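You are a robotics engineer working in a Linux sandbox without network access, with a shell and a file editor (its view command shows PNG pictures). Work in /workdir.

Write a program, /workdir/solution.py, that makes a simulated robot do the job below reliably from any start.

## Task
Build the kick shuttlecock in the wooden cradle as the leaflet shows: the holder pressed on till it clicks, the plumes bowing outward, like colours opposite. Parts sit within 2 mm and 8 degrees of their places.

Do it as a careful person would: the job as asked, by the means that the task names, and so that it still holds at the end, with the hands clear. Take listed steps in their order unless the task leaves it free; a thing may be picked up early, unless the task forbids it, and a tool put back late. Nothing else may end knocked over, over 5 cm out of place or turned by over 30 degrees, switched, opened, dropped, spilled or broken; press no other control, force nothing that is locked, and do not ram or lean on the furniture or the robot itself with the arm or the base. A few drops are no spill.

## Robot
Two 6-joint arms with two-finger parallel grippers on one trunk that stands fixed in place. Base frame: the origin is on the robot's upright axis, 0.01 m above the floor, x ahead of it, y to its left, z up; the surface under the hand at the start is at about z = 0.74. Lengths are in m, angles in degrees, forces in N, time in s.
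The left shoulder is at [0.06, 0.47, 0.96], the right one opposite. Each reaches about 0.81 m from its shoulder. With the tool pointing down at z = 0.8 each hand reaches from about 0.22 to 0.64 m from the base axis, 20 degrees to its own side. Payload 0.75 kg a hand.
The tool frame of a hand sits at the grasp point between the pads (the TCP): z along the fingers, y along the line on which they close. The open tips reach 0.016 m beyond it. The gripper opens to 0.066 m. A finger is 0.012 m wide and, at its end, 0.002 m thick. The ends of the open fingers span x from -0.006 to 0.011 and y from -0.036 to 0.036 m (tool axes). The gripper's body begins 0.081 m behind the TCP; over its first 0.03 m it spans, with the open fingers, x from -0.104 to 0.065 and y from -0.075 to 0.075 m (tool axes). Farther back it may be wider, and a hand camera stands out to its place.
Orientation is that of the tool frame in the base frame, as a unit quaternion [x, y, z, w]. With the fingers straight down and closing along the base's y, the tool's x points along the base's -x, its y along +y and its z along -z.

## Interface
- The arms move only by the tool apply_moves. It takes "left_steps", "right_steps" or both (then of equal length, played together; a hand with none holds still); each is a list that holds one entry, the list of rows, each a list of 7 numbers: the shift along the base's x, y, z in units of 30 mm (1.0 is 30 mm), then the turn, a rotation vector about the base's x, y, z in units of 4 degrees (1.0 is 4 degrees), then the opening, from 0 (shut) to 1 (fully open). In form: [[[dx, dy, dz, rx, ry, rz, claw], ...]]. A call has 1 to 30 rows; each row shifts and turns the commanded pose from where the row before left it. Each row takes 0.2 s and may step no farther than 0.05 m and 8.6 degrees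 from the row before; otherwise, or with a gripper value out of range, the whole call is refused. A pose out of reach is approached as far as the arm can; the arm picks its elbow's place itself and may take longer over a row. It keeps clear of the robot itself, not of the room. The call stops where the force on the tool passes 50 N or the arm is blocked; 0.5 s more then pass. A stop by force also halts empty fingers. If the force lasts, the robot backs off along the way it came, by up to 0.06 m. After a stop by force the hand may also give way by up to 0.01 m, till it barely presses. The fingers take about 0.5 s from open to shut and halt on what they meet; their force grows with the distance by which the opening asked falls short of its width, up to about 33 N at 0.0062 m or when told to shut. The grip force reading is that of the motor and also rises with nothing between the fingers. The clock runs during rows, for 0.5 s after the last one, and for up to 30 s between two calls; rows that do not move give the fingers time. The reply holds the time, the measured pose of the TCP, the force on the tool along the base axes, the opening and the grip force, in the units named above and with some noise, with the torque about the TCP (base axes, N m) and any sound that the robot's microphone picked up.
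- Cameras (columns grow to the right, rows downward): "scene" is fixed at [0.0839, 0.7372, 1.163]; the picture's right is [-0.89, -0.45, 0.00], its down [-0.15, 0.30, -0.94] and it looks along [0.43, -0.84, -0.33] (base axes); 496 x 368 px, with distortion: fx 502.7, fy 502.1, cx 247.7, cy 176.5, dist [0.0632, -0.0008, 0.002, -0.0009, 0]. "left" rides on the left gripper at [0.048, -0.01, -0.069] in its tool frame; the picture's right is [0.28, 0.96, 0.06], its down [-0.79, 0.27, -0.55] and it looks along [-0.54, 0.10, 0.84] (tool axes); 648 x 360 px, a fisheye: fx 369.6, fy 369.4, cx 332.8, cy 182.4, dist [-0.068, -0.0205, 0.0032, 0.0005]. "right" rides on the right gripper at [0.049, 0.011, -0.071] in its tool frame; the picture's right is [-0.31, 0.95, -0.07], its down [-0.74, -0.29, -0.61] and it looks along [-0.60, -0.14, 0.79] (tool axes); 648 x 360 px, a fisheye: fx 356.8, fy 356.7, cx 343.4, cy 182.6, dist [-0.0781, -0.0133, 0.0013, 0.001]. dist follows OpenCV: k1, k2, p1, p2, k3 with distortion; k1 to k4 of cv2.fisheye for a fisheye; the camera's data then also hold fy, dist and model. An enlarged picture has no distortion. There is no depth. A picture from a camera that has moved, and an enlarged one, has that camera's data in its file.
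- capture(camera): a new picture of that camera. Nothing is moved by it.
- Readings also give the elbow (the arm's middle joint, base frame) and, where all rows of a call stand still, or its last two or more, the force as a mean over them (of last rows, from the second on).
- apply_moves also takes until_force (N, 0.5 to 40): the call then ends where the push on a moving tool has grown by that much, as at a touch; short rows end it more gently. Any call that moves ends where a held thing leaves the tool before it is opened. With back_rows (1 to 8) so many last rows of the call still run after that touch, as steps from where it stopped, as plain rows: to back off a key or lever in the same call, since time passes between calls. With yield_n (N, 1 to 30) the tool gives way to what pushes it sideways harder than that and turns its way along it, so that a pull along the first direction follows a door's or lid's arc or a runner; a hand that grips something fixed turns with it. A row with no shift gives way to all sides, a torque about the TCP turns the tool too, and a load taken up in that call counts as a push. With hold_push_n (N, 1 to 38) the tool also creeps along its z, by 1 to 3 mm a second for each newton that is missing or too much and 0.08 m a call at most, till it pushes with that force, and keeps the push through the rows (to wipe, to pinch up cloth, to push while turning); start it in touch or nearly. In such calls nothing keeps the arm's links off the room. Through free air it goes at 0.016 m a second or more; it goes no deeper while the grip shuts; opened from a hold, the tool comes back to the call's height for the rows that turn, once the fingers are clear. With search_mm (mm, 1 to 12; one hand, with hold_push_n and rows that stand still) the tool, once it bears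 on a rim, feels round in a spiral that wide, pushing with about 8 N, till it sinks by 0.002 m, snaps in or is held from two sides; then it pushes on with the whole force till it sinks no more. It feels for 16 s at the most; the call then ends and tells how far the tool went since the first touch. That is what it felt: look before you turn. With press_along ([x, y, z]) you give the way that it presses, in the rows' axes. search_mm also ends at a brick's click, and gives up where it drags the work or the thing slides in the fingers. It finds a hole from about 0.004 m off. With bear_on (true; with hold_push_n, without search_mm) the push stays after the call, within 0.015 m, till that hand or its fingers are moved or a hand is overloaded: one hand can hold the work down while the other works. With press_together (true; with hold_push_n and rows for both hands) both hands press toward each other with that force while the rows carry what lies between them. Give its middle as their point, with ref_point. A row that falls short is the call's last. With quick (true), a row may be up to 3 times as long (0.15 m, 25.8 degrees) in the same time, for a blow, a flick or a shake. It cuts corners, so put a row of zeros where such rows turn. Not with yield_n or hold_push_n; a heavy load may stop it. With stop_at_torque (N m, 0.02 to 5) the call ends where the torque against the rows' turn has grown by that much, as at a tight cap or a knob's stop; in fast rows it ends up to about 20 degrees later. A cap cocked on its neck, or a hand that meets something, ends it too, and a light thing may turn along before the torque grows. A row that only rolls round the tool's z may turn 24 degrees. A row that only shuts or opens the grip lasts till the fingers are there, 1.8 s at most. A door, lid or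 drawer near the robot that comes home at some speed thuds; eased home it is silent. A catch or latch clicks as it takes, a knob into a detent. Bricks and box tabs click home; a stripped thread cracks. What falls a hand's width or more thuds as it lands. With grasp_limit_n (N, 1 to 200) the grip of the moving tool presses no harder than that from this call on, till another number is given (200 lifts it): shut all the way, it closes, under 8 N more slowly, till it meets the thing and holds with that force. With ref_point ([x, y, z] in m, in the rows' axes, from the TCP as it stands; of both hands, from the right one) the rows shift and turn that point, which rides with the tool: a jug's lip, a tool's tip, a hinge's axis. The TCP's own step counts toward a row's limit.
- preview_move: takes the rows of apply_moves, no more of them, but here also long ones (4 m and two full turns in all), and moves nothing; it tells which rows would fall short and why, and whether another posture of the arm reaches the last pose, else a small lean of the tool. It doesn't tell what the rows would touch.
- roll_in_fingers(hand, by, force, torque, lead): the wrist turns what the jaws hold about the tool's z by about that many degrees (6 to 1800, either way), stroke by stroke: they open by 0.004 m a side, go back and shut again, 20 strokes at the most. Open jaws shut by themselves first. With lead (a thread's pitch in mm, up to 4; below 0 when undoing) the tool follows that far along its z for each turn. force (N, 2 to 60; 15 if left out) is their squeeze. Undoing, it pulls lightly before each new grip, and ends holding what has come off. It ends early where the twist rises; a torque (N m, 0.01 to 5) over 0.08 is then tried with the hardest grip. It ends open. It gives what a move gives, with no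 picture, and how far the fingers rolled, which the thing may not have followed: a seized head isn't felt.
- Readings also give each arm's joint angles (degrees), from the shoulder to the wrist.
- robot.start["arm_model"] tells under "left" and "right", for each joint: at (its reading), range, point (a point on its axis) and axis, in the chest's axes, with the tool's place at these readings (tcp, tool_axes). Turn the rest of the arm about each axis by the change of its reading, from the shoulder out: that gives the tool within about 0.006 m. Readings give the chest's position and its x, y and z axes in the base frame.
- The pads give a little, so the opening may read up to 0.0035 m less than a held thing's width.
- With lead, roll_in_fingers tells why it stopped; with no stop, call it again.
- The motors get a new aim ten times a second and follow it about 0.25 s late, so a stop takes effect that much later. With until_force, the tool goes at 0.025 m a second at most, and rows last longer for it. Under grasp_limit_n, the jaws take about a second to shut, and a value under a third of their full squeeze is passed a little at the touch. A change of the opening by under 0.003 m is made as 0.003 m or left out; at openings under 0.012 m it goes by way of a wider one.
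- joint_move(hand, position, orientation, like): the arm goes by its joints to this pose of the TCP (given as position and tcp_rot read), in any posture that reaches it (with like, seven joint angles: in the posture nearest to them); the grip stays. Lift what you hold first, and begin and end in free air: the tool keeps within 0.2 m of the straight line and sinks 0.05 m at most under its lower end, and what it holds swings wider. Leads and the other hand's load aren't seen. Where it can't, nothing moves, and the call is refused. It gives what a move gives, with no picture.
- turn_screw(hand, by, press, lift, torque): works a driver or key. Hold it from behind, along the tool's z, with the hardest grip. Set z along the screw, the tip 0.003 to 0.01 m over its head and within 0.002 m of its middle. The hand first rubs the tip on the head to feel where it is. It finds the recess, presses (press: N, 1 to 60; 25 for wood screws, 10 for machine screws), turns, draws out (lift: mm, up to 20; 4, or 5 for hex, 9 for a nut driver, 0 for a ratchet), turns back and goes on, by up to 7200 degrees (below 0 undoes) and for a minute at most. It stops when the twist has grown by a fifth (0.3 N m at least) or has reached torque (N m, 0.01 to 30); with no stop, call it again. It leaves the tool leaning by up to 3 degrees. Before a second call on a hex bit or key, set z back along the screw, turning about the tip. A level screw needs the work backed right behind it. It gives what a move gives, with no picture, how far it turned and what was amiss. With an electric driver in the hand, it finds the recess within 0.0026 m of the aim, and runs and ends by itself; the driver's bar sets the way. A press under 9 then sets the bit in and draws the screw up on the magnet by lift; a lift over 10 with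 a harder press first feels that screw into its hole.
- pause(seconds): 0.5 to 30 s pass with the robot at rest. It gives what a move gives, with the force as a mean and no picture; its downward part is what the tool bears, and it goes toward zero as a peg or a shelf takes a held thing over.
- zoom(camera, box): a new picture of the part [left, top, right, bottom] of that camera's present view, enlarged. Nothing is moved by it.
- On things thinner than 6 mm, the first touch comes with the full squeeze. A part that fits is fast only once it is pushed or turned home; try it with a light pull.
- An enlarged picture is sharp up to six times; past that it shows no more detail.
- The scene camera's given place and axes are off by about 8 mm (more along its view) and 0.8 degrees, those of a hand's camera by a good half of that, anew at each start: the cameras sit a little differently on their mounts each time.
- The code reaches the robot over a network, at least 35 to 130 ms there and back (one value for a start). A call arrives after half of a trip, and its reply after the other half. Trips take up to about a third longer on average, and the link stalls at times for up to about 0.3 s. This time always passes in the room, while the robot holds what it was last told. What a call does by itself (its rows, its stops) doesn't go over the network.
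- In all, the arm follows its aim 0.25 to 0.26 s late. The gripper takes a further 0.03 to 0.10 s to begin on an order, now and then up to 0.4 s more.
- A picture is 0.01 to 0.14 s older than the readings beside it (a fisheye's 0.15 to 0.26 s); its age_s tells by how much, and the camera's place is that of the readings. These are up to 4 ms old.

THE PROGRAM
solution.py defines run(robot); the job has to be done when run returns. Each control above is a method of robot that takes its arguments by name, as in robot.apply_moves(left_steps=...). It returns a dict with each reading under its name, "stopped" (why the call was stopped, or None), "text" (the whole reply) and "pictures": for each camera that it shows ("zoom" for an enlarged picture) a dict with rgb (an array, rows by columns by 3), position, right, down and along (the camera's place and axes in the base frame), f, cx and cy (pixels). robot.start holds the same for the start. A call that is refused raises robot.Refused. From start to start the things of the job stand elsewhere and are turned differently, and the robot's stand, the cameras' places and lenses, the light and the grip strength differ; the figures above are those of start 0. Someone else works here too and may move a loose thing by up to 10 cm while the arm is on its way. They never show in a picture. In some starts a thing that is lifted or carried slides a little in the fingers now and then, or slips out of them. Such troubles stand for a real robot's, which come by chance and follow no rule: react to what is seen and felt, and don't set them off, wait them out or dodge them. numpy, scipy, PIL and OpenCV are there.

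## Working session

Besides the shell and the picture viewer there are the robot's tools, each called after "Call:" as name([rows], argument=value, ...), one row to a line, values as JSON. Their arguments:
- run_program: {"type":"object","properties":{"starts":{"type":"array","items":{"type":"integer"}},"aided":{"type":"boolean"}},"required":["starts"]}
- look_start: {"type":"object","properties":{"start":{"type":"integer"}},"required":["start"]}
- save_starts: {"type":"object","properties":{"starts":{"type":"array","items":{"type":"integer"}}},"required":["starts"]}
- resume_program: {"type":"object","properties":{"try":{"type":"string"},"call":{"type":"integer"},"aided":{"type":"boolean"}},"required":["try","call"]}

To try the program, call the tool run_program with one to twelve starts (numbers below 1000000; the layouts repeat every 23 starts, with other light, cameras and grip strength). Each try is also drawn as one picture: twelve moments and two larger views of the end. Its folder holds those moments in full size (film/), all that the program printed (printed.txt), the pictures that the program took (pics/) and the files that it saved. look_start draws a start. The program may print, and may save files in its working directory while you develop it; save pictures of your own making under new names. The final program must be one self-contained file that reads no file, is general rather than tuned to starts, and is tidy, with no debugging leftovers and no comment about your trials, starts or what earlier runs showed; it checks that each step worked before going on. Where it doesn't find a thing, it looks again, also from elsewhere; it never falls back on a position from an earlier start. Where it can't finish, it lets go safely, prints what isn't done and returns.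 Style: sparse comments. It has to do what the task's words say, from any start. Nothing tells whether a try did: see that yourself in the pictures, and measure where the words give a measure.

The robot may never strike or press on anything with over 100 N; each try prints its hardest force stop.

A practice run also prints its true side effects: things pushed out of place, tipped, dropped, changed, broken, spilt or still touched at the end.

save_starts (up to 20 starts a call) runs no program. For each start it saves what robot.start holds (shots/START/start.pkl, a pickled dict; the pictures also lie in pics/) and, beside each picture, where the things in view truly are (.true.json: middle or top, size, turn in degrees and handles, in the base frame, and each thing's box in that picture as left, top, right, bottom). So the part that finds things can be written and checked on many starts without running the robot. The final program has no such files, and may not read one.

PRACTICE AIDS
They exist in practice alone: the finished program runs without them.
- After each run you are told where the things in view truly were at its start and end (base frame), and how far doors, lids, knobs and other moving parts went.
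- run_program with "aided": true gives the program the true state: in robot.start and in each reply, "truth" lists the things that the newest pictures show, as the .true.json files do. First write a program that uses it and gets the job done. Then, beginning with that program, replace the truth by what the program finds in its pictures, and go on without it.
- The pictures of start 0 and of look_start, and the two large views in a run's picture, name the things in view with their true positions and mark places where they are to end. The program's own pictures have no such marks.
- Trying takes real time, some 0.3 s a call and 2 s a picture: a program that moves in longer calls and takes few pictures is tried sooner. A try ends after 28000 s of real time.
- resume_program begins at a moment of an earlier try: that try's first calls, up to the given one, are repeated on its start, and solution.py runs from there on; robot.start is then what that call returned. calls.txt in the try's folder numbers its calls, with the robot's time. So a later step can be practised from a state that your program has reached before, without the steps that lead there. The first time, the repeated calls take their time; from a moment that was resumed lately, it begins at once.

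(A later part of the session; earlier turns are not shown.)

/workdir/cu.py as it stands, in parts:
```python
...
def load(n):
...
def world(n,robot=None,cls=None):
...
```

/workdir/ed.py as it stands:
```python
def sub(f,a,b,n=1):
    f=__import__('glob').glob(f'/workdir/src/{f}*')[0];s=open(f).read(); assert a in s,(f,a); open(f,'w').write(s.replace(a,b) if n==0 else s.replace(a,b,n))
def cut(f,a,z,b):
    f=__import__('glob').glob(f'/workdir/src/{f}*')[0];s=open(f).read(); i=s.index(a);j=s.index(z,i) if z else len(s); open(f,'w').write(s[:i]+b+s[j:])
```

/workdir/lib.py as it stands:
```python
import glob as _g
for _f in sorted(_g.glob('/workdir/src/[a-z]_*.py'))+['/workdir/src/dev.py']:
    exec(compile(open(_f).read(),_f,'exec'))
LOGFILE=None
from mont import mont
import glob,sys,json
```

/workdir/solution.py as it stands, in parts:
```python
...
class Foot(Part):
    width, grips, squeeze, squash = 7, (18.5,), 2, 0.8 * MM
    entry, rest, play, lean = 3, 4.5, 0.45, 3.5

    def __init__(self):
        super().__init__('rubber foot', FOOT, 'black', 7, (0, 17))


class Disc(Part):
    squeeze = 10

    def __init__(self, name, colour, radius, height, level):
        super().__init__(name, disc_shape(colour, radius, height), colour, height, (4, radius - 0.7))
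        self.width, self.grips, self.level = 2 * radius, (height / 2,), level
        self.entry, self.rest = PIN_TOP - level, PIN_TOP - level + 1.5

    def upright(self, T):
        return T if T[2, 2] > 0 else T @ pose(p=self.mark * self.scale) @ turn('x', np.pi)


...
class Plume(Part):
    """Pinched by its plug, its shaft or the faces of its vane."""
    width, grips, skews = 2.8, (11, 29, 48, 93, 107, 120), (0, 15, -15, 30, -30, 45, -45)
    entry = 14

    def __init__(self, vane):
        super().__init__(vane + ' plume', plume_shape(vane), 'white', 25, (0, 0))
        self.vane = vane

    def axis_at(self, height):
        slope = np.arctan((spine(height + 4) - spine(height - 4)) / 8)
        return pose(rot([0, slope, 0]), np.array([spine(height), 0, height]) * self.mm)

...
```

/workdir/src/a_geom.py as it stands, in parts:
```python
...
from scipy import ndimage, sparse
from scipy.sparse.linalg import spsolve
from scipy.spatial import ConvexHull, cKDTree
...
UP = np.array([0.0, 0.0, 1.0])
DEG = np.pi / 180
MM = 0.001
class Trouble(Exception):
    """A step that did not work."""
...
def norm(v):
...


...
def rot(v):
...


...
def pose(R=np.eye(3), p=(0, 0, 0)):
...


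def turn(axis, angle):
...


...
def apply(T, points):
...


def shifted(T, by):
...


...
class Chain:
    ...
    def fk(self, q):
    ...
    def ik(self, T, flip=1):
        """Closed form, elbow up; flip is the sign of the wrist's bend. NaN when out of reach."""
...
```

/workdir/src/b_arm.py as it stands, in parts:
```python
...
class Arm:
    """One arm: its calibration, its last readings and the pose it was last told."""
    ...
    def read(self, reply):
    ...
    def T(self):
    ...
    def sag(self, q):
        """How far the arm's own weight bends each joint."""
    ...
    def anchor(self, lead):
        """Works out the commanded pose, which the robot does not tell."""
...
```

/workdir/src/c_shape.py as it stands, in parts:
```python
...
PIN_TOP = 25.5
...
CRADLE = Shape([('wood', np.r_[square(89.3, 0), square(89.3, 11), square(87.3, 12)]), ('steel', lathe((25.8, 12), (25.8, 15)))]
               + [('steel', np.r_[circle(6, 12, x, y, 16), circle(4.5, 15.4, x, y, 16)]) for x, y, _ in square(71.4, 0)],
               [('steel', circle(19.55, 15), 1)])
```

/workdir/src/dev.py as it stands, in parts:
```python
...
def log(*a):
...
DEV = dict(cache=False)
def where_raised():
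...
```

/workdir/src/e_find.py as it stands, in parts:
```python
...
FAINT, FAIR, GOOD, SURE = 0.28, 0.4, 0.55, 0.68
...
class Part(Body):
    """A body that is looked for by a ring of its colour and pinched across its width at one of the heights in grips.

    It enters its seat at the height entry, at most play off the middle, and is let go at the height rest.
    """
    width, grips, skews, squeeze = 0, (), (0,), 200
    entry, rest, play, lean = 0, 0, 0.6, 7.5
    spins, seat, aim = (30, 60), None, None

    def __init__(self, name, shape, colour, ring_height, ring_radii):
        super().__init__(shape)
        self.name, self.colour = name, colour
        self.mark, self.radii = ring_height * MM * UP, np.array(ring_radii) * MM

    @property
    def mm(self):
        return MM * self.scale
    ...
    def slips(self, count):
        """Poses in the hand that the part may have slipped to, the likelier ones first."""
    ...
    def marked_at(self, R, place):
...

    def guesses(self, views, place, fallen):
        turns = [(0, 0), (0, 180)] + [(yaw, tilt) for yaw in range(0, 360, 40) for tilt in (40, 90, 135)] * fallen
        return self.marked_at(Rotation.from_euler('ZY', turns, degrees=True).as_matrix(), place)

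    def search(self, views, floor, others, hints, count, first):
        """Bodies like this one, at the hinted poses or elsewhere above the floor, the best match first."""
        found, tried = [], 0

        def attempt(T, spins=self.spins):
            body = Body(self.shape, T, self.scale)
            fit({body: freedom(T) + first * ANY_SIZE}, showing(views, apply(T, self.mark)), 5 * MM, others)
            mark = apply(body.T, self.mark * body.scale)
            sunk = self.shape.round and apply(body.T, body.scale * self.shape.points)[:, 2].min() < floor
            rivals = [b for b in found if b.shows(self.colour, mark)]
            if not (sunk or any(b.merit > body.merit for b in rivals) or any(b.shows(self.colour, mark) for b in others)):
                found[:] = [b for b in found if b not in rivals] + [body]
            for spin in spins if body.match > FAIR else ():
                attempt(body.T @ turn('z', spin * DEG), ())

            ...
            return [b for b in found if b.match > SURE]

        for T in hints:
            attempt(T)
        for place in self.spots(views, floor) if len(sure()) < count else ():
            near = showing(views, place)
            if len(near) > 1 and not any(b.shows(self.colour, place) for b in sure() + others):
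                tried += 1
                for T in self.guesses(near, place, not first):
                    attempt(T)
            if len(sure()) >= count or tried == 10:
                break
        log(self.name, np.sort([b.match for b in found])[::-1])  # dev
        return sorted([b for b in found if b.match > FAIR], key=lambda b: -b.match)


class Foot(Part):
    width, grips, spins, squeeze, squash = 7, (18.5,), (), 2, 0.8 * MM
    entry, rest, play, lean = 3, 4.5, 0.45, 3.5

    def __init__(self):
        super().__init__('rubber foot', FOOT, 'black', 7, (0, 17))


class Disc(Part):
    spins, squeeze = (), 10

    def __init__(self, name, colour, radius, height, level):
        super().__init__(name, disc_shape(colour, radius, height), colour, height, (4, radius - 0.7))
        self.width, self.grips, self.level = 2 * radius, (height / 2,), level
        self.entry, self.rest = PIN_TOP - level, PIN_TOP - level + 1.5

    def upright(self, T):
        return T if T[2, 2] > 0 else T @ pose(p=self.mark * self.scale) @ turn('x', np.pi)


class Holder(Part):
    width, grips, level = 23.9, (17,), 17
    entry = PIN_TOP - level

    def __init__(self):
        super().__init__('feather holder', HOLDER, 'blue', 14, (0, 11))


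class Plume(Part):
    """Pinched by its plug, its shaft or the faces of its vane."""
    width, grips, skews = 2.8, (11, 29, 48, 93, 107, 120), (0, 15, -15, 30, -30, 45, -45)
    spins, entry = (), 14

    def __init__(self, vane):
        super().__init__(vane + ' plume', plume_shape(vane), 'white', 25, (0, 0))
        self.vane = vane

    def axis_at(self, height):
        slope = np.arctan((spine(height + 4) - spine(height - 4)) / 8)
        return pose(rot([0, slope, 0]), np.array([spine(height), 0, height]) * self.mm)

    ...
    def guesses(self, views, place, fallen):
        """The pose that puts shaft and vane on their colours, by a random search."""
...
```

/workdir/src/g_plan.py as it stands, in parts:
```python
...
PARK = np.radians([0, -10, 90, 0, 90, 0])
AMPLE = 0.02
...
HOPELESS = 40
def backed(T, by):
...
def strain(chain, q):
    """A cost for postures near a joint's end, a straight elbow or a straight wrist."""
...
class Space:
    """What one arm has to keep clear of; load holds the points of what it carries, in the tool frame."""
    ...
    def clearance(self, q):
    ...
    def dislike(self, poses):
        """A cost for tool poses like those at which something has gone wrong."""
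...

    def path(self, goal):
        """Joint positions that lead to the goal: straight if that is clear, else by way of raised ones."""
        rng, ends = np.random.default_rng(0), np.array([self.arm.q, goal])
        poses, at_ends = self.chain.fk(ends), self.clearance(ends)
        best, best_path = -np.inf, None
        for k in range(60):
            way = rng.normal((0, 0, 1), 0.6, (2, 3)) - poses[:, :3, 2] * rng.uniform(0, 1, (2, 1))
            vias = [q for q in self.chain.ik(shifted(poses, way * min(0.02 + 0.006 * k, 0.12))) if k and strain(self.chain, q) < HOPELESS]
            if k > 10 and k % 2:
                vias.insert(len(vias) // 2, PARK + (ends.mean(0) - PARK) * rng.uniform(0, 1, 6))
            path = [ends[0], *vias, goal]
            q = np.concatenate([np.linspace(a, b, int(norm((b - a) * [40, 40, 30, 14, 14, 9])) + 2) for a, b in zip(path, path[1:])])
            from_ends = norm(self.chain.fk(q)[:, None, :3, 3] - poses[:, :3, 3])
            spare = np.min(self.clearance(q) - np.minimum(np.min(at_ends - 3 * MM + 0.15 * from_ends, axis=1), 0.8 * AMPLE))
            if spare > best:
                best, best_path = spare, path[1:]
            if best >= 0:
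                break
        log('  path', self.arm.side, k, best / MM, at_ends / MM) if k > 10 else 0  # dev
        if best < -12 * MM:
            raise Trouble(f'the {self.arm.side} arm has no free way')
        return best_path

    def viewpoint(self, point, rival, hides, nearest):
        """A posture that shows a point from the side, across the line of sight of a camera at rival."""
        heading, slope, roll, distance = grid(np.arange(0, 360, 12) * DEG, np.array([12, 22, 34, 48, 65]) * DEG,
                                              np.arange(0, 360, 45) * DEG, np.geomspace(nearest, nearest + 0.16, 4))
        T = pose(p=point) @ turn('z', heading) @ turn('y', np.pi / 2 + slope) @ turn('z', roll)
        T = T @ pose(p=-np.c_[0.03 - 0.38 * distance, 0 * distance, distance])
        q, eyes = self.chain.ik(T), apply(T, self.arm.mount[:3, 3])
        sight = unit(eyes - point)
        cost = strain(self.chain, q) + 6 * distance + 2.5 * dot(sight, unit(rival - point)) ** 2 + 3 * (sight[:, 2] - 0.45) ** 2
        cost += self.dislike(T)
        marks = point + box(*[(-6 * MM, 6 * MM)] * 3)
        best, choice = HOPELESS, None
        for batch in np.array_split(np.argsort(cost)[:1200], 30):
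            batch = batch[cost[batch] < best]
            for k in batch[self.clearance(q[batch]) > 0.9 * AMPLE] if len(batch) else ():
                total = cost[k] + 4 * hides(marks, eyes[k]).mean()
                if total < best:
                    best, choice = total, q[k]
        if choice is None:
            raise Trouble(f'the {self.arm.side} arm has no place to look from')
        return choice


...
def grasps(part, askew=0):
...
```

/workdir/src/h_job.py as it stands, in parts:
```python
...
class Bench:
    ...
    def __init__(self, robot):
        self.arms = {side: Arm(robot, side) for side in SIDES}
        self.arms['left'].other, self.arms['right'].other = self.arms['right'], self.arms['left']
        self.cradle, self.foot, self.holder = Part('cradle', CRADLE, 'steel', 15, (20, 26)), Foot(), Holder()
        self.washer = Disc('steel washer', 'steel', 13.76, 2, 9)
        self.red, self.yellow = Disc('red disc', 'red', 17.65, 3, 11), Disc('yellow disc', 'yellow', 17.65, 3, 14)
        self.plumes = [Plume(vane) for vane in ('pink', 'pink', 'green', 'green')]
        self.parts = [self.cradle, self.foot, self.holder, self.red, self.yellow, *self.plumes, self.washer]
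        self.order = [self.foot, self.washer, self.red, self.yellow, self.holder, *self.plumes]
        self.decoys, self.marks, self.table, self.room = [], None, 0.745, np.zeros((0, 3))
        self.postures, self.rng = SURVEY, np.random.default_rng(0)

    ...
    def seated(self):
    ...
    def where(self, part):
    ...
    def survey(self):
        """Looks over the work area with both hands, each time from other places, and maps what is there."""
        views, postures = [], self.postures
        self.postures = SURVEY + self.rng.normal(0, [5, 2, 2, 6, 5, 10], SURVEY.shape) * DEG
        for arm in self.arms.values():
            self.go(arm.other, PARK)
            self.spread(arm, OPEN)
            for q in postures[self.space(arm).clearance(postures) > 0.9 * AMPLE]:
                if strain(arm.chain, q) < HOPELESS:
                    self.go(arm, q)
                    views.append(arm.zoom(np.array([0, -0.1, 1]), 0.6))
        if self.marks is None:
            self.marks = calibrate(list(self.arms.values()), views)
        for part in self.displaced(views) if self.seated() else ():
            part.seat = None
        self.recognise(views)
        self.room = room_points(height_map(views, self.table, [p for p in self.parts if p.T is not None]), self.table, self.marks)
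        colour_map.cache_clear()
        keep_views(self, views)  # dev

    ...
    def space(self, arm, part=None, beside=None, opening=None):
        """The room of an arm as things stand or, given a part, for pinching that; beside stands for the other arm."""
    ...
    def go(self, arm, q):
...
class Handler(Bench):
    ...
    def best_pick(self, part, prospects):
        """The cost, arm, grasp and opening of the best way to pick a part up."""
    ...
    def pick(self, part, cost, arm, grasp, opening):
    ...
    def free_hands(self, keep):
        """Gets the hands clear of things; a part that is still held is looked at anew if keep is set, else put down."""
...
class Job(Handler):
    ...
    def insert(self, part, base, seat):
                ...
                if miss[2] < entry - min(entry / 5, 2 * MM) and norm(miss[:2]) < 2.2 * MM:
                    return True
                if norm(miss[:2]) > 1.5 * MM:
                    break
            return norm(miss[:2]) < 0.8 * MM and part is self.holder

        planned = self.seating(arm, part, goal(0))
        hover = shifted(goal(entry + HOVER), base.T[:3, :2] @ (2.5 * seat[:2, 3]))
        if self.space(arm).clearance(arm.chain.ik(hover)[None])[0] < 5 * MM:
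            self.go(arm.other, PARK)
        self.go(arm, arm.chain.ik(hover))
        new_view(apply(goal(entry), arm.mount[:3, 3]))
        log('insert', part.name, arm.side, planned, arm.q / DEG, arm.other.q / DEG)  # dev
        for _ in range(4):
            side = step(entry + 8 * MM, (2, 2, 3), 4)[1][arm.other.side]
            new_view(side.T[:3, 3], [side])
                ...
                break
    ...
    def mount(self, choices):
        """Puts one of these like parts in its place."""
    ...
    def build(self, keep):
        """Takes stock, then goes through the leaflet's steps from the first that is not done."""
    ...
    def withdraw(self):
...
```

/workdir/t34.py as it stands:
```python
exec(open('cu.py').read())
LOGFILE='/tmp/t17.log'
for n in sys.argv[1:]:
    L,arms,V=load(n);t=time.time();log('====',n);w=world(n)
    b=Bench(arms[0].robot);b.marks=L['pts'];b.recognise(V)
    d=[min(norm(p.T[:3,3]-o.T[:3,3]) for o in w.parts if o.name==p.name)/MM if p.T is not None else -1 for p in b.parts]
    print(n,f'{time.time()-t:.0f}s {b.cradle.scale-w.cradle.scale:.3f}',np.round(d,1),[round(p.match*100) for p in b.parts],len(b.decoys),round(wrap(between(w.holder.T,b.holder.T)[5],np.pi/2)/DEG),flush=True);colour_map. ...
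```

```bash
cd /workdir && cat > /tmp/e.py <<'E'
from ed import *
sub('e_','def attempt(T, spins=self.spins):','def attempt(T, turns=self.lookalikes):')
sub('e_','''            for spin in spins if body.match > FAIR else ():
                attempt(body.T @ turn('z', spin * DEG), ())''','''            for vector in turns if body.match > FAIR else ():
                attempt(self.marked_at(body.T[:3, :3] @ rot(np.radians(vector)), mark), ())''')
cut('e_','''    def guesses(self, views, place, fallen):
        turns''','    def search(','''    def guesses(self, views, place, floor, fallen):
        yield pose(p=np.r_[place[:2], floor + 4 * MM])
        for turns in [(0, 0)] + [(yaw, tilt) for yaw in range(0, 360, 40) for tilt in (40, 90, 135)] * fallen:
            yield self.marked_at(Rotation.from_euler('ZY', turns, degrees=True).as_matrix(), place)

''')
sub('e_','def guesses(self, views, place, fallen):','def guesses(self, views, place, floor, fallen):')
sub('e_','self.guesses(near, place, not first)','self.guesses(near, place, floor, not first)')
sub('e_','''    spins, seat, aim = (30, 60), None, None
''','''    lookalikes, seat, aim = (), None, None
''')
sub('e_','width, grips, spins, squeeze, squash = 7, (18.5,), (), 2, 0.8 * MM','width, grips, squeeze, squash = 7, (18.5,), 2, 0.8 * MM')
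sub('e_','    spins, squeeze = (), 10\n','    squeeze = 10\n')
sub('e_','    spins, entry = (), 14\n','    entry = 14\n')
sub('e_','''class Foot(Part):''','''class Cradle(Part):
    lookalikes = (0, 0, 30), (0, 0, 60)

    def __init__(self):
        super().__init__('cradle', CRADLE, 'steel', 15, (20, 26))


class Foot(Part):''')
sub('e_','''    entry = PIN_TOP - level
''','''    entry, lookalikes = PIN_TOP - level, ((0, 0, 30), (0, 0, 60), (180, 0, 0))
''')
sub('h_',"Part('cradle', CRADLE, 'steel', 15, (20, 26)), Foot()","Cradle(), Foot()")
E
PYTHONPATH=. python /tmp/e.py;  export OMP_NUM_THREADS=1; (python t34.py 0 1 2 3 4 5 6 7 8 9 > /tmp/a.txt 2>&1 &  python t34.py 10 12 13 14 15 16 17 18 19 > /tmp/b.txt 2>&1; wait); cat /tmp/a.txt /tmp/b.txt
```

```text
0 30s 0.001 [0.1 0.  0.1 0.  0.1 0.1 0.1 0.1 0.1 0. ] [80, 81, 76, 83, 86, 85, 83, 82, 61, 87] 2 -45
1 25s -0.000 [0.1 0.1 0.2 0.1 0.1 0.1 0.1 0.1 0.1 0. ] [68, 83, 76, 73, 88, 78, 76, 77, 74, 86] 2 0
2 26s 0.004 [0.2 0.5 0.1 0.1 0.1 0.4 0.1 0.1 0.  0.1] [69, 78, 78, 74, 87, 81, 77, 80, 76, 87] 2 0
3 26s -0.001 [0.3 0.  0.1 0.1 0.3 0.1 0.1 0.1 0.1 0. ] [73, 84, 82, 87, 88, 79, 83, 86, 76, 88] 2 0
4 26s -0.001 [0.2 0.  0.1 0.2 0.1 0.  0.  0.2 0.  0. ] [70, 83, 81, 81, 75, 78, 76, 79, 76, 86] 2 0
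5 27s -0.001 [0.1 0.  0.1 0.1 0.1 0.1 0.1 0.1 0.2 0. ] [67, 81, 77, 87, 87, 81, 77, 79, 78, 87] 2 0
6 28s -0.002 [0.2 0.1 0.1 0.1 0.1 0.1 0.1 0.1 0.5 0. ] [76, 84, 80, 87, 82, 84, 62, 78, 66, 88] 2 0
7 28s -0.000 [0.1 0.1 0.  0.1 0.1 0.  0.1 0.1 0.1 0. ] [72, 83, 81, 80, 76, 67, 59, 81, 78, 87] 2 0
8 27s -0.000 [0.3 0.1 0.1 0.1 0.  0.1 0.  0.  0.2 0.1] [81, 84, 80, 88, 86, 69, 61, 84, 81, 87] 2 0
9 24s 0.001 [0.3 0.  0.1 0.1 0.1 0.1 0.1 0.2 0.  0.1] [74, 82, 81, 70, 83, 75, 74, 81, 82, 86] 2 0
10 30s -0.000 [0.2 0.  0.1 0.  0.1 0.1 0.1 0.1 0.2 0. ] [77, 82, 83, 85, 88, 82, 80, 84, 76, 88] 2 0
12 28s -0.001 [0.4 0.1 0.2 0.  0.1 0.1 0.  0.2 0.1 0. ] [73, 85, 79, 82, 87, 70, 61, 84, 81, 86] 2 0
13 25s 0.001 [0.2 0.  0.  0.  0.1 0.  0.1 0.2 0.1 0. ] [77, 84, 77, 85, 89, 75, 77, 77, 70, 88] 2 0
14 30s 0.000 [0.1 0.1 0.1 0.1 0.1 0.3 0.1 0.2 0.1 0. ] [73, 82, 75, 82, 88, 71, 69, 84, 80, 87] 2 0
15 25s -0.002 [0.3 0.1 0.  0.1 0.1 0.  0.1 0.1 0.1 0. ] [77, 80, 81, 84, 80, 73, 73, 83, 79, 87] 2 0
16 26s -0.000 [0.3 0.1 0.1 0.2 0.  0.2 0.2 0.1 0.1 0.1] [72, 71, 79, 84, 71, 78, 57, 81, 79, 86] 2 0
17 27s -0.001 [0.1 0.  0.1 0.1 0.  0.1 0.1 0.  0.2 0.1] [73, 83, 79, 87, 86, 83, 81, 67, 65, 86] 2 0
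18 24s 0.002 [0.2 0.1 0.1 0.1 0.2 0.2 0.1 0.2 0.1 0. ] [75, 83, 79, 86, 89, 78, 79, 79, 74, 88] 2 0
19 24s 0.001 [0.2 0.  0.  0.2 0.6 0.1 0.  0.  0.1 0. ] [69, 83, 83, 82, 77, 85, 82, 79, 78, 87] 2 0
```

```bash
cd /workdir && cat > t36.py <<'E'
exec(open('cu.py').read())
LOGFILE=None
def play(self,poses,**k):
    self.command=poses[-1];a=self.nominal.ik(self.command);self.q=a+self.sag(a);self.gap=self.opening or .002
Arm.play=play
def follow(self,path,pace=1): self.q=path[-1];self.anchor(0)
Arm.follow=follow
def settle(self,goal,*a): self.q=self.chain.ik(goal);self.anchor(0)
Arm.settle=settle;Arm.glide=settle
class V:
    def __init__(s,arm): s.side=arm.side;s.T=arm.T@arm.mount;s.shift=np.zeros(3)
Arm.look=lambda s,p,r:V(s)
def fit(d,*a,**k):
    for b in d:b.match,b.seen=.85,300
snap=lambda *a:''
showing=lambda v,p:v
for n in sys.argv[1:]:
    b=world(n);DEV['known']=True;t=time.time()
    LOGFILE='/tmp/t36.log'
    p=b.red;b.pick(p,*b.best_pick(p,{arm: grasps(p).held_cost for arm in b.arms.values()}));p.slips(5);b.free_hands(True);b.free_hands(False);print(p.T[:3,3],time.time()-t)
    p=b.plumes[0];b.pick(p,*b.best_pick(p,{arm: grasps(p).held_cost for arm in b.arms.values()}));p.slips(5);b.free_hands(True);b.free_hands(False);print(p.T[:3,3],time.time()-t)
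    b.build(False);b.withdraw();print(n,len(b.seated()),time.time()-t)
E
rm -f /tmp/t36.log; OMP_NUM_THREADS=1 python t36.py 2; grep -E 'pick|put|hando|insert|path' /tmp/t36.log | cut -c1-170
```

```text
[1] pick red disc left 0.245 0.043 [0.   0.   1.39] [-0.  0. -1.] [48.17 43.49 77.75  0.69 57.08 32.29]Traceback (most recent call last):
  File "/workdir/t36.py", line 20, in <module>
    p=b.red;b.pick(p,*b.best_pick(p,{arm: grasps(p).held_cost for arm in b.arms.values()}));p.slips(5);b.free_hands(True);b.free_hands(False);print(p.T[:3,3],time.time()-t)
            ~~~~~~^^^^^^^^^^^^^^^^^^^^^^^^^^^^^^^^^^^^^^^^^^^^^^^^^^^^^^^^^^^^^^^^^^^^^^^^^
  File "/workdir/src/h_job.py", line 279, in pick
    self.check_hold(part)
    ~~~~~~~~~~~~~~~^^^^^^
  File "/workdir/src/h_job.py", line 267, in check_hold
    self.refit(part, views, 5 * MM, np.array([0.01, 1.5])[:len(views)] * MM, slips=slips)
    ~~~~~~~~~~^^^^^^^^^^^^^^^^^^^^^^^^^^^^^^^^^^^^^^^^^^^^^^^^^^^^^^^^^^^^^^^^^^^^^^^^^^^
  File "/workdir/src/h_job.py", line 261, in refit
    raise Lost(part)
Lost: the red disc is not where it was expected
```

```bash
cd /workdir && sed -i 's/self.gap=self.opening or .002/self.gap=self.opening or getattr(self,"w",.012)-.01;self.w=self.opening or self.w/' t36.py; rm -f /tmp/t36.log; OMP_NUM_THREADS=1 python t36.py 2; grep -E 'pick|put|hando|insert|path' /tmp/t36.log | cut -c1-170
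```

```text
[0.38 0.18 0.75] 1.0238373279571533
[ 0.31 -0.32  0.76] 3.597994804382324
[1] pick red disc left 0.245 0.043 [0.   0.   1.39] [-0.  0. -1.] [48.17 43.49 77.75  0.69 57.08 32.29]
[1] put down red disc 0.642 [ 0.   -0.   -1.    0.38  0.18  0.77] 0.005 0.058
[2] pick pink plume right 0.514 0.013 [ 0.21  0.   26.9 ] [ 0.18  0.12 -0.98] [ 58.58  50.25  67.17  -5.32  52.24 -58.16]
[4] put down pink plume 0.034 [-0.13 -0.11 -0.98  0.34 -0.3   0.77] 0.014 0.067
[5] pick rubber foot left 0.609 0.016 [ 0.    0.   17.16] [ 0.5  -0.06 -0.87] [ 52.36  55.53  59.64 -28.97  45.01  61.62]
[5] insert rubber foot left 0.17970490702108835 [ 57.7   45.83  70.88 -25.33  39.52  51.28] [ 27.5   42.58  76.62  49.5   63.47 -98.33]
[7]   path right 59 -0.444 [20.   19.71]
[9] pick steel washer left 0.965 0.036 [ 0.   -0.    0.93] [-0.   -0.34 -0.94] [ 37.25  44.56  78.43  22.85  45.02 -68.24]
[9] insert steel washer left 0.24546652239491265 [52.08 47.66 63.21  0.93 47.39 -0.92] [ 22.93  52.07  63.75  57.89  82.03 -19.43]
[11] pick red disc left 1.381 0.043 [0.   0.   1.39] [-0.22 -0.26 -0.94] [  33.2    35.4   100.1    27.     48.24 -115.87]
[11] insert red disc left 0.19824666698331178 [52.08 47.59 63.19  0.92 47.45 -0.91] [ 22.49  43.74  82.72  65.22  68.21 -68.94]
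[14] pick yellow disc left 1.003 0.043 [0.   0.   1.39] [ 0.33 -0.09 -0.94] [ 41.39  50.45  66.48 -11.43  43.95  32.49]
[14] insert yellow disc left 0.3166993191386828 [52.08 47.61 63.21  0.92 47.5  -0.91] [ 22.49  43.74  82.72  65.22  68.21 -68.94]
[16] pick feather holder left 0.472 0.032 [ 0.    0.   15.77] [ 0.32  0.13 -0.94] [ 66.06  32.99 102.32 -27.22  45.75 107.03]
[17] insert feather holder left 0.28001511898077197 [53.96 47.04 61.4  -6.29 50.88 19.43] [ 23.65  45.65  74.6   63.42  70.15 117.52]
[18]   path right 14 4.0 [20. 20.]
[19] pick pink plume right 0.549 0.013 [ 2.23 -0.   44.53] [-0.24 -0.25 -0.94] [ 33.17  31.33 106.32  -3.44  63.18  -3.86]
[20] insert pink plume right 0.30814916528254377 [ 69.26  54.59  62.32 -74.63  73.96 109.03] [ 27.89  45.31  91.72  90.56  57.75 136.18]
[24] pick pink plume right 3.549 0.013 [ 0.21  0.   26.9 ] [ 0.38 -0.37 -0.85] [ 40.14  55.66  61.84 -34.62  65.61  81.79]
[24] handover 1.305 [30.84 32.86 78.75 93.11 62.8   0.56] [ 28.07  37.97  77.35 105.98  60.4  -38.54] [ 0.46 -0.01  1.04] [17.4   0.   86.27]
[25]   path left 15 0.476 [20. 20.]
[25] insert pink plume left 0.2467484607704516 [ 72.1   53.53  58.08 -77.58  67.98  77.38] [ 30.22  49.82  58.46  44.95  77.13 -96.25]
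[34] pick green plume right 3.622 0.013 [ 34.34   0.   111.32] [ 0.41 -0.51 -0.76] [ 73.09  52.89  72.38 -31.57  83.42   7.08]
[35] insert green plume right 1.3074043086743412 [ 46.6   22.02 115.65 145.62  39.51 164.1 ] [ 32.8   38.95 106.5  110.98  48.78 -56.15]
[36]   path left 13 4.0 [20. 20.]
[40] pick green plume right 6.224 0.013 [ 2.23  0.   44.53] [ 0.04  0.51 -0.86] [33.22 45.69 81.84 41.39 40.32  3.75]
[40] handover 1.322 [ 35.56  22.41  65.09  11.62  89.94 -46.75] [  71.37   43.12   75.9  -114.67   58.93   60.58] [ 0.43 -0.15  1.03] [ 34.34   0.   111.32]
[42]   path left 59 -14.296 [20.   13.72]Traceback (most recent call last):
  File "/workdir/t36.py", line 22, in <module>
    b.build(False);b.withdraw();print(n,len(b.seated()),time.time()-t)
    ~~~~~~~^^^^^^^
  File "/workdir/src/h_job.py", line 527, in build
    self.mount(self.due())
    ~~~~~~~~~~^^^^^^^^^^^^
  File "/workdir/src/h_job.py", line 497, in mount
    self.insert(part, base, seat)
    ~~~~~~~~~~~^^^^^^^^^^^^^^^^^^
  File "/workdir/src/h_job.py", line 437, in insert
    self.go(arm, arm.chain.ik(hover))
    ~~~~~~~^^^^^^^^^^^^^^^^^^^^^^^^^^
  File "/workdir/src/h_job.py", line 154, in go
    arm.follow(self.space(arm).path(q), 0.7)
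               ~~~~~~~~~~~~~~~~~~~~^^^
  File "/workdir/src/g_plan.py", line 114, in path
    raise Trouble(f'the {self.arm.side} arm has no free way')
Trouble: the left arm has no free way
```

```bash
cd /workdir && cat > /tmp/e.py <<'E'
from ed import *
sub('h_','''        if self.space(arm).clearance(arm.chain.ik(hover)[None])[0] < 5 * MM:
            self.go(arm.other, PARK)
''','''        self.go(arm.other, PARK)
''')
E
PYTHONPATH=. python /tmp/e.py; python - <<'E'
s=open('/workdir/t36.py').read()
i=s.index('for n in sys.argv')
open('/workdir/mock.py','w').write(s[:i])
open('/workdir/t36.py','w').write('''exec(open('mock.py').read())
import re
for n in sys.argv[1:]:
    b=world(n);DEV['known']=True;t=time.time();LOGFILE=f'/tmp/t36_{n}.log';open(LOGFILE,'w');msg=''
    try: b.build(False);b.withdraw()
    except Trouble as e: msg=f'{e} {where_raised()}'
    L=open(LOGFILE).read()
    print(n,len(b.seated()),f'{time.time()-t:.0f}s',[round(float(x),1) for x in re.findall(r'pick \\w+ \\w+ \\w+ ([\\d.]+)',L)],'ho',L.count('handover'),'paths',[round(float(x)) for x in re.findall(r'path \\w+ \\d+ (-[\\d.]+)',L)],msg,flush=True)
''')
E
export OMP_NUM_THREADS=1; (python t36.py 0 1 2 3 4 5 6 7 8 9 > /tmp/a.txt 2>&1 &  python t36.py 10 12 13 14 15 16 17 18 19 > /tmp/b.txt 2>&1; wait); cat /tmp/a.txt /tmp/b.txt
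```

```text
0 9 37s [0.2, 1.7, 1.1, 1.9, 0.4, 1.2, 7.1, 3.4, 5.1] ho 3 paths [-7, -1] 
1 9 41s [0.1, 0.8, 0.5, 1.1, 0.2, 0.7, 2.9, 4.4, 6.4] ho 6 paths [-1, -5, -8, -3, -5] 
2 9 45s [0.6, 1.0, 0.8, 1.0, 0.5, 0.8, 3.5, 3.6, 6.2] ho 2 paths [-4, -5, -2, -4, -10] 
3 8 51s [1.0, 0.5, 0.7, 0.5, 0.3, 0.9, 3.2, 9.6] ho 2 paths [-6, -11] no hand can take the green plume to its place build>mount>pick
4 9 46s [0.4, 1.1, 1.7, 0.9, 0.4, 1.3, 4.0, 3.6, 7.2] ho 3 paths [-2, -3, -9, -2, 0, -2, -6] 
5 9 39s [1.0, 0.5, 0.4, 0.6, 0.4, 0.9, 1.6, 3.8, 5.3] ho 1 paths [-4, -3, -4, -3, -2, -3] 
6 9 32s [0.3, 0.7, 0.6, 0.6, 0.4, 1.2, 5.4, 3.6, 3.8] ho 1 paths [-5, -2, -6, -1] 
7 9 39s [0.5, 1.8, 2.1, 1.2, 0.3, 1.0, 8.1, 3.5, 5.2] ho 5 paths [0, -3, -6] 
8 7 26s [0.2, 0.5, 0.4, 0.4, 0.3, 2.1, 5.9, 3.5] ho 2 paths [-13] the right arm has no free way build>mount>insert>new_view>watch>go>path
9 9 44s [0.3, 0.8, 0.7, 0.8, 0.5, 2.4, 3.9, 3.3, 5.6] ho 3 paths [-6, -1, -2, -6, -4, -6, -4] 
10 9 53s [0.4, 0.8, 0.7, 0.8, 0.5, 0.8, 6.8, 4.9, 11.6] ho 5 paths [-7, -4, -9, -7, -7, -3, -7] 
12 9 28s [0.1, 1.0, 0.6, 1.7, 0.2, 0.6, 6.1, 2.5, 5.8] ho 4 paths [-1] 
13 9 79s [1.4, 0.8, 0.6, 0.8, 0.4, 0.5, 1.5, 4.1, 12.0] ho 2 paths [-8, -9, -4, -4, -2, -8, -9] 
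14 9 31s [0.5, 1.7, 1.3, 2.3, 0.4, 0.6, 4.8, 3.6, 4.5] ho 3 paths [] 
15 9 21s [0.0, 0.4, 0.7, 0.2, 0.6, 0.9, 2.8, 2.3, 5.0] ho 3 paths [] 
16 9 31s [0.1, 1.1, 1.6, 0.9, 0.2, 0.8, 5.2, 2.8, 4.9] ho 3 paths [-9] 
17 9 38s [1.2, 0.5, 0.6, 0.3, 0.2, 0.8, 5.2, 3.7, 8.2] ho 3 paths [0, -5] 
18 9 34s [0.1, 0.4, 0.3, 0.3, 0.2, 1.2, 6.2, 4.0, 4.9] ho 4 paths [-9, -3] 
19 9 39s [0.4, 0.8, 1.2, 0.6, 0.3, 0.8, 6.1, 1.9, 5.1] ho 4 paths [-1, -5] 
```

```bash
cd /workdir && cat > /tmp/e.py <<'E'
from ed import *
sub('a_','from scipy.sparse.linalg','from scipy.sparse.csgraph import dijkstra\nfrom scipy.sparse.linalg')
cut('g_','    def path(self, goal):','    def viewpoint(','''    def path(self, goal):
        """Joint positions that lead to the goal, from a road map whose legs are checked as they are needed."""
        rng, ends = np.random.default_rng(0), np.array([self.arm.q, goal])
        poses, at_ends = self.chain.fk(ends), self.clearance(ends)

        def lack(q):
            from_ends = norm(self.chain.fk(q)[:, None, :3, 3] - poses[:, :3, 3])
            wanted = np.minimum(np.min(at_ends - 3 * MM + 0.15 * from_ends, axis=1), 0.8 * AMPLE)
            return np.maximum(wanted - self.clearance(q), 0)

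        ways = rng.normal(UP, 0.6, (30, 2, 3)) - poses[:, :3, 2] * rng.uniform(0, 1.5, (30, 2, 1))
        raised = self.chain.ik(shifted(poses, ways * rng.uniform(0.02, 0.12, (30, 2, 1))))
        stops = np.r_[raised, PARK + (ends - PARK) * rng.uniform(0, 1, (8, 2, 6))].reshape(-1, 6)
        stops = np.r_[ends, stops[strain(self.chain, stops) < HOPELESS]]
        stops = stops[lack(stops) == 0]
        length, lacks = norm((stops[:, None] - stops) * [40, 40, 30, 14, 14, 9]) + 3, np.full((len(stops),) * 2, -1.0)
        while True:
            cost = length + np.where(lacks < 0, length * np.sum(lacks > 0) / 30, 10 * (lacks / MM) ** 2)
            route, onward = [0], dijkstra(cost, indices=1, return_predecessors=True)[1]
            while route[-1] != 1:
                route.append(onward[route[-1]])
            legs = lacks[route[:-1], route[1:]]
            if legs.min() >= 0:
                break
            a, b = route[legs.argmin():][:2]
            lacks[a, b] = lacks[b, a] = min(lack(np.linspace(stops[a], stops[b], int(length[a, b]))).max(), 12 * MM)
        log('  path', self.arm.side, np.sum(lacks >= 0) // 2, -legs.max() / MM, at_ends / MM) if np.sum(lacks >= 0) > 20 else 0  # dev
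        if legs.max() > 11 * MM:
            raise Trouble(f'the {self.arm.side} arm has no free way')
        return stops[route[1:]]

''')
E
PYTHONPATH=. python /tmp/e.py; export OMP_NUM_THREADS=1; (python t36.py 1 2 4 8 9 > /tmp/a.txt 2>&1 &  python t36.py 10 13 16 18 > /tmp/b.txt 2>&1; wait); cat /tmp/a.txt /tmp/b.txt; grep -h path /tmp/t36_13.log /tmp/t36_8.log
```

```text
1 3 12s [0.1, 0.8, 0.5, 1.1] ho 0 paths [-2, 0, 0, -1, -8, -12] the left arm has no free way build>mount>pick>go>path
2 9 48s [0.6, 1.0, 0.8, 1.0, 0.5, 0.8, 3.5, 3.6, 6.2] ho 2 paths [0, 0, 0, -6, -2, 0, 0, 0, 0, 0, 0, 0, -3, -4, -12] the right arm has no free way build>inspect>watch>go>path
4 4 15s [0.4, 1.1, 1.7, 0.9, 0.4] ho 0 paths [-3, -3, 0, 0, -12] the left arm has no free way build>mount>insert>new_view>watch>go>path
8 8 35s [0.2, 0.5, 0.4, 0.4, 0.3, 2.1, 5.9, 3.5, 8.1] ho 2 paths [-3, 0, 0, 0, 0, 0, -2, -2, 0, -2, -3, -12] the right arm has no free way build>mount>pick>go>path
9 9 48s [0.3, 0.8, 0.7, 0.8, 0.5, 2.4, 3.9, 3.3, 5.6] ho 3 paths [0, 0, 0, -2, -1, -3, 0, -3, 0, 0, 0, 0, -2, 0, 0, -1, 0] 
10 2 9s [0.4, 0.8, 0.7] ho 0 paths [-1, 0, -1, -12] the right arm has no free way build>mount>pick>go>path
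13 2 9s [1.4, 0.8, 0.6] ho 0 paths [0, 0, -6, -12] the right arm has no free way build>mount>pick>go>path
16 3 13s [0.1, 1.1, 1.6, 0.9] ho 0 paths [-1, 0, 0, -1, 0, -12] the left arm has no free way build>mount>insert>new_view>watch>go>path
18 9 41s [0.1, 0.4, 0.3, 0.3, 0.2, 1.2, 6.2, 4.0, 4.9] ho 4 paths [0, -2, -2, 0, 0, -3, 0, 0, 0, 0, -2, 0, -2, 0, 0, 0, -2, -2, 0, 0, -1] 
[12]   path right 12 -0.0 [20. 20.]
[14]   path right 50 -0.0 [20. 20.]
[16]   path right 82 -5.757 [20. 20.]
[19]   path right 123 -12.0 [20. 20.]
[78]   path right 23 -3.215 [20. 20.]
[79]   path right 22 -0.0 [20. 20.]
[82]   path right 35 -0.0 [20. 20.]
[84]   path right 47 -0.0 [20. 20.]
[86]   path right 11 -0.0 [20. 20.]
[88]   path right 72 -0.0 [20. 20.]
[92]   path right 36 -2.199 [20. 20.]
[93]   path right 14 -1.661 [19.9 20. ]
[95]   path left 11 -0.0 [20. 20.]
[96]   path left 35 -1.715 [20. 20.]
[105]   path right 61 -2.803 [20.   18.88]
[110]   path right 29 -12.0 [18.88 20.  ]
```

```bash
cd /workdir && cat > t37.py <<'E'
exec(open('mock.py').read())
_path=Space.path
def path(s,goal):
    try: return _path(s,goal)
    except Trouble:
        print(s.arm.side,s.arm.q/DEG,goal/DEG,s.arm.other.q/DEG)
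        for a,b in ((s.arm.q,goal),(s.arm.q,PARK),(PARK,goal)): print((s.clearance(np.linspace(a,b,25))/MM).round())
        raise
Space.path=path
for n in sys.argv[1:]:
    b=world(n);DEV['known']=True;LOGFILE='/tmp/x.log'
    try: b.build(False)
    except Trouble: pass
E
OMP_NUM_THREADS=1 python t37.py 10 13 16
```

```text
right [  77.31   45.31   70.46  -63.64   68.39 -163.92] [  0. -10.  90.   0.  90.   0.] [50.36 46.06 61.42 -5.78 51.86 -0.46]
[20. -7. -7. -1. -8. -8. 11. 15. 20. 20. 20. 20. 20. 20. 20. 20. 20. 20. 20. 20. 20. 20. 20. 20. 20.]
[20. -7. -7. -1. -8. -8. 11. 15. 20. 20. 20. 20. 20. 20. 20. 20. 20. 20. 20. 20. 20. 20. 20. 20. 20.]
[20. 20. 20. 20. 20. 20. 20. 20. 20. 20. 20. 20. 20. 20. 20. 20. 20. 20. 20. 20. 20. 20. 20. 20. 20.]
right [  76.94   56.25   66.54  -78.53   67.35 -108.59] [  0. -10.  90.   0.  90.   0.] [45.63 49.45 53.61  0.72 67.47  2.32]
[ 20.   7.   2.  -8. -18. -16.  -6.  20.  20.  20.  20.  20.  20.  20.  20.  20.  20.  20.  20.  20.  20.  20.  20.  20.  20.]
[ 20.   7.   2.  -8. -18. -16.  -6.  20.  20.  20.  20.  20.  20.  20.  20.  20.  20.  20.  20.  20.  20.  20.  20.  20.  20.]
[20. 20. 20. 20. 20. 20. 20. 20. 20. 20. 20. 20. 20. 20. 20. 20. 20. 20. 20. 20. 20. 20. 20. 20. 20.]
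left [  32.34   44.31   95.95  110.39   48.67 -137.87] [ 77.34  60.47  60.6  -77.01  59.17 113.92] [ 46.04  37.81  84.25 -23.84  49.58  65.69]
[ 20.  20.  10.   3.  -7. -20. -34. -46. -56. -65. -71. -74. -76. -74. -74. -76. -75. -70. -63. -51. -37. -18.   3.  12.  18.]
[20. 20. 20. 20. 20. 20. 20. 20. 20. 20. 20. 20. 20. 20. 20. 20. 20. 20. 20. 20. 20. 20. 20. 20. 20.]
[ 20.  20.  20.  20.  20.  20.  20.  20.  20.  20.  20.  20.  20.  20.  20.  20.  20.  20.  19.   7. -10.  -7. -10.   8.  18.]
```

```bash
cd /workdir && cat > t37.py <<'E'
exec(open('mock.py').read())
P=[]
def path(s,goal):
    ends=np.array([s.arm.q,goal]);q=np.linspace(*ends,30)
    if s.clearance(q[3:-3]).min()<5*MM: P.append((n,s.arm.side,s.arm.q,goal,s.table,s.points.astype('f4'),s.hand,s.load))
    return [goal]
Space.path=path
for n in sys.argv[2:]:
    b=world(n);DEV['known']=True;LOGFILE='/tmp/x.log'
    try: b.build(False);b.withdraw()
    except Trouble: pass
pickle.dump(P,open(sys.argv[1],'wb'));print(len(P))
E
cat > t38.py <<'E'
exec(open('mock.py').read())
import re
P=pickle.load(open(sys.argv[1],'rb'));W={};LOGFILE=sys.argv[1]+'.log';open(LOGFILE,'w');t=time.time();bad=0;ln=[]
for n,side,q,goal,table,pts,hand,load_ in P:
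    if n not in W: W[n]=world(n)
    a=W[n].arms[side];a.q=q
    try: r=Space(a,table,pts.astype(float),hand,load_).path(goal);ln.append(norm(np.diff(np.r_[[q],r],axis=0)*[40,40,30,14,14,9]).sum())
    except Trouble: bad+=1
L=np.array(re.findall(r'path \w+ (\d+) (-?[\d.]+)',open(LOGFILE).read()),float)
print(len(P),'bad',bad,f'{time.time()-t:.0f}s len {np.mean(ln):.0f}','lacks',np.sort(L[:,1])[:14].round(),'evals',np.sort(L[:,0])[-8:])
E
export OMP_NUM_THREADS=1; python t37.py /tmp/pa.pkl 1 2 4 8 9 & python t37.py /tmp/pb.pkl 10 13 16 18 5; wait
cat > /tmp/e.py <<'E'
from ed import *
cut('g_','        ways = rng.normal(UP','        log(\'  path','''        ways = rng.normal(0.7 * UP, 0.6, (20, 2, 3)) - poses[:, :3, 2] * rng.uniform(0, 1.5, (20, 2, 1))
        raised = self.chain.ik(shifted(poses, ways * rng.uniform(0.02, 0.12, (20, 2, 1))))
        folded = ends + (PARK - ends) * rng.uniform(0, 1, (20, 2, 6)) ** [1, 2, 2, 3, 3, 3]
        stops = np.r_[raised, folded, [[PARK, PARK]]].reshape(-1, 6)
        stops = np.r_[ends, stops[strain(self.chain, stops) < HOPELESS]]
        stops = stops[lack(stops) == 0]
        length, lacks = norm((stops[:, None] - stops) * [40, 40, 30, 14, 14, 9]) + 3, np.full((len(stops),) * 2, -1.0)
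        while True:
            blocked = np.sum(lacks > 0, axis=0)
            cost = length + np.where(lacks < 0, length ** 1.5 * blocked.sum() / 200, 10 * (lacks / MM) ** 2)
            route, onward = [0], dijkstra(cost, indices=1, return_predecessors=True)[1]
            while route[-1] != 1:
                route.append(onward[route[-1]])
            legs = lacks[route[:-1], route[1:]]
            if legs.min() >= 0:
                break
            a, b = route[np.argmax((legs < 0) * (1 + blocked[route[1:]] + blocked[route[:-1]])):][:2]
            lacks[a, b] = lacks[b, a] = min(lack(np.linspace(stops[a], stops[b], int(length[a, b]))).max(), AMPLE)
''')
E
PYTHONPATH=. python /tmp/e.py; python t38.py /tmp/pa.pkl & python t38.py /tmp/pb.pkl; wait
```

```text
86
99
86 bad 3 36s len 71 lacks [-20. -17. -15. -10.  -9.  -7.  -5.  -5.  -5.  -4.  -4.  -4.  -4.  -3.] evals [ 57.  59.  63.  65.  73.  80.  99. 114.]
99 bad 3 37s len 70 lacks [-16. -16. -12.  -8.  -7.  -6.  -5.  -5.  -5.  -5.  -3.  -3.  -3.  -2.] evals [ 66.  67.  67.  67.  77.  78.  93. 107.]
```

```bash
cd /workdir && sed -i 's/        if legs.max() > 11 \* MM:/        self.dbg = blocked, stops, lacks  # dev\n&/' src/g_plan.py && sed -i 's/    except Trouble: bad+=1/    except Trouble:\n        bad+=1;bl,st,la=S.dbg;print(n,side,(q\/DEG).round(),(goal\/DEG).round(),len(st),bl[:2],load_ is not None);e=bl[:2].argmax();T=a.chain.fk(st[e])\n        for nm,qq in (("back",a.chain.ik(np.array([backed(T,x) for x in np.arange(0,.2,.015)]))),("up",a.chain.ik(shifted(T,np.outer(np.arange(0,.2,.015),UP)))),("waist",st[e]-np.outer(np.arange(0,28,2)*DEG,np.eye(6)[0]))): ok=~np.isnan(qq).any(1);print("  ",nm,(S.clearance(qq[ok])\/MM).round())/; s/try: r=Space(a,table,pts.astype(float),hand,load_).path/S=Space(a,table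,pts.astype(float),hand,load_)\n    try: r=S.path/' t38.py; export OMP_NUM_THREADS=1; python t38.py /tmp/pa.pkl > /tmp/a.txt & python t38.py /tmp/pb.pkl; wait; cat /tmp/a.txt
```

```text
10 right [22. 47. 83. 81. 66. 56.] [  77.   45.   70.  -64.   68. -164.] 45 [ 2 44] False
   back [  20.   13.    0.  -12.  -25.  -37.  -49.  -62.  -74.  -87.  -99. -112. -124. -136.]
   up [20. 17. 13. 13.  8. 10.  7.  9. 11. 16. 18. 20. 20. 20.]
   waist [ 20.  18.   5.   2.  -2.  -3.  -9.  -9. -13. -14. -16. -13. -13. -11.]
13 right [  77.   56.   67.  -79.   67. -109.] [  0. -10.  90.   0.  90.   0.] 46 [44  2] False
   back [  20.   20.    7.   -7.  -21.  -35.  -49.  -63.  -77.  -91. -104. -118. -132. -146.]
   up [20. 20. 15.  9.  3.  3.  4. 13. 18. 18. 14. 15.  6.  9.]
   waist [ 20.  10.   3.   0.  -1. -15. -14. -14. -15.  -9.  -3.  -5.  -6.  -7.]
16 left [ 77.  60.  61. -77.  59. 114.] [  0. -10.  90.   0.  90.   0.] 49 [48  3] False
   back [  18.   10.   -4.  -18.  -31.  -45.  -59.  -72.  -86.  -99. -113. -127. -140. -154.]
   up [18. 20. 20. 20. 12.  1. -2. -1. 10.  8.  5.  2. -7. -8.]
   waist [ 18.  10.   4.   4.  -2.   1. -15.  -6. -13.  -3.  10.  16.  16.  16.]
99 bad 3 38s len 70 lacks [-16. -16. -12.  -8.  -7.  -6.  -5.  -5.  -5.  -5.  -3.  -3.  -3.  -2.] evals [ 66.  67.  67.  67.  77.  78.  93. 107.]
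1 left [ 37.  43.  94. 107.  45.  89.] [ 77.  50.  69. -66.  55. 149.] 58 [ 1 57] False
   back [  20.    8.   -5.  -17.  -29.  -41.  -53.  -65.  -78.  -90. -102. -114. -126. -138.]
   up [20. 20. 20. 20. 15. 15. 20. 20. 16. 14. 10.  7.  3. 10.]
   waist [ 20.   9.  -6. -10. -12. -13. -18. -16.  -9.  -3.  -7. -10.  -4.  12.]
4 left [ 32.  42.  82.  70.  61. -23.] [ 77.  53.  65. -60.  66. 108.] 56 [ 2 55] False
   back [  20.    8.   -4.  -17.  -29.  -42.  -54.  -67.  -79.  -91. -104. -116. -129. -141.]
   up [20. 20. 20. 14.  6.  1.  5.  9.  6.  7.  8.  8. 18. 20.]
   waist [ 20.  12.  -4. -16. -29. -27. -30. -24. -21. -22. -26. -24. -24. -18.]
8 right [ 77.  49.  66. -63.  58. 104.] [  0. -10.  90.   0.  90.   0.] 51 [50  2] False
   back [  19.    7.   -5.  -18.  -30.  -42.  -54.  -66.  -78.  -91. -103. -115. -127. -139.]
   up [19. 19. 19. 16.  9.  2.  0. -6. -4. -2.  4.  5. -3. -7.]
   waist [ 19.   6.   1.  -4. -15. -29. -24. -18.  -4.  -2.  -5.  -1.   4.  15.]
86 bad 3 36s len 71 lacks [-20. -17. -15. -10.  -9.  -7.  -5.  -5.  -5.  -4.  -4.  -4.  -4.  -3.] evals [ 57.  59.  63.  65.  73.  80.  99. 114.]
```

```bash
cd /workdir && cat > /tmp/e.py <<'E'
from ed import *
sub('g_','        self.dbg = blocked, stops, lacks  # dev\n','')
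sub('g_','''        q, eyes = self.chain.ik(T), apply(T, self.arm.mount[:3, 3])
''','''        q, way_in, eyes = self.chain.ik(T), self.chain.ik(backed(T, 0.06)), apply(T, self.arm.mount[:3, 3])
''')
sub('g_','''        cost += self.dislike(T)
''','''        cost += strain(self.chain, way_in) / 4 + self.dislike(T)
''')
sub('g_','''            for k in batch[self.clearance(q[batch]) > 0.9 * AMPLE] if len(batch) else ():
''','''            for postures in q, way_in:
                batch = batch[self.clearance(postures[batch]) > 0.9 * AMPLE] if len(batch) else batch
            for k in batch:
''')
E
PYTHONPATH=. python /tmp/e.py; export OMP_NUM_THREADS=1; sed -i 's/(-\[\\d.\]+)/(-[1-9][\\d.]+)/' t36.py; (python t36.py 0 1 2 4 5 6 7 8 9 > /tmp/a.txt 2>&1 &  python t36.py 10 12 13 14 15 16 17 18 19 > /tmp/b.txt 2>&1; wait); cat /tmp/a.txt /tmp/b.txt
```

```text
0 9 37s [0.2, 1.7, 1.1, 1.9, 0.4, 1.2, 7.1, 3.4, 5.1] ho 3 paths [-1, -1, -3] 
1 9 42s [0.1, 0.8, 0.5, 1.1, 0.2, 0.7, 2.9, 4.4, 6.4] ho 6 paths [-2, -1] 
2 9 46s [0.6, 1.0, 0.8, 1.0, 0.5, 0.8, 3.5, 3.6, 6.2] ho 2 paths [-2, -3] 
4 9 44s [0.4, 1.1, 1.7, 0.9, 0.4, 1.3, 4.0, 3.6, 7.2] ho 3 paths [-2, -3, -2] 
5 9 35s [1.0, 0.5, 0.4, 0.6, 0.4, 0.9, 1.6, 3.8, 5.3] ho 1 paths [-1] 
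6 9 36s [0.3, 0.7, 0.6, 0.6, 0.4, 1.2, 5.4, 3.6, 3.8] ho 1 paths [-1, -2] 
7 9 44s [0.5, 1.8, 2.1, 1.2, 0.3, 1.0, 8.1, 3.5, 5.2] ho 5 paths [-1, -1, -2, -1, -3] 
8 9 39s [0.2, 0.5, 0.4, 0.4, 0.3, 2.1, 5.9, 3.5, 8.1] ho 6 paths [-2] 
9 9 43s [0.3, 0.8, 0.7, 0.8, 0.5, 2.4, 3.9, 3.3, 5.6] ho 3 paths [-1, -1] 
10 9 53s [0.4, 0.8, 0.7, 0.8, 0.5, 0.8, 6.8, 4.9, 11.6] ho 5 paths [-3, -2, -2] 
12 9 32s [0.1, 1.0, 0.6, 1.7, 0.2, 0.6, 6.1, 2.5, 5.8] ho 4 paths [-2] 
13 9 82s [1.4, 0.8, 0.6, 0.8, 0.4, 0.5, 1.5, 4.1, 12.0] ho 2 paths [-3, -3, -1] 
14 9 36s [0.5, 1.7, 1.3, 2.3, 0.4, 0.6, 4.8, 3.6, 4.5] ho 3 paths [-2, -2] 
15 9 24s [0.0, 0.4, 0.7, 0.2, 0.6, 0.9, 2.8, 2.3, 5.0] ho 3 paths [-1, -3] 
16 9 34s [0.1, 1.1, 1.6, 0.9, 0.2, 0.8, 5.2, 2.8, 4.9] ho 3 paths [-2, -1, -1, -3] 
17 9 41s [1.2, 0.5, 0.6, 0.3, 0.2, 0.8, 5.2, 3.7, 8.2] ho 3 paths [-2, -2] 
18 9 39s [0.1, 0.4, 0.3, 0.3, 0.2, 1.2, 6.2, 4.0, 4.9] ho 4 paths [-1, -2, -2] 
19 9 39s [0.4, 0.8, 1.2, 0.6, 0.3, 0.8, 6.1, 1.9, 5.1] ho 4 paths [-3, -1, -2] 
```

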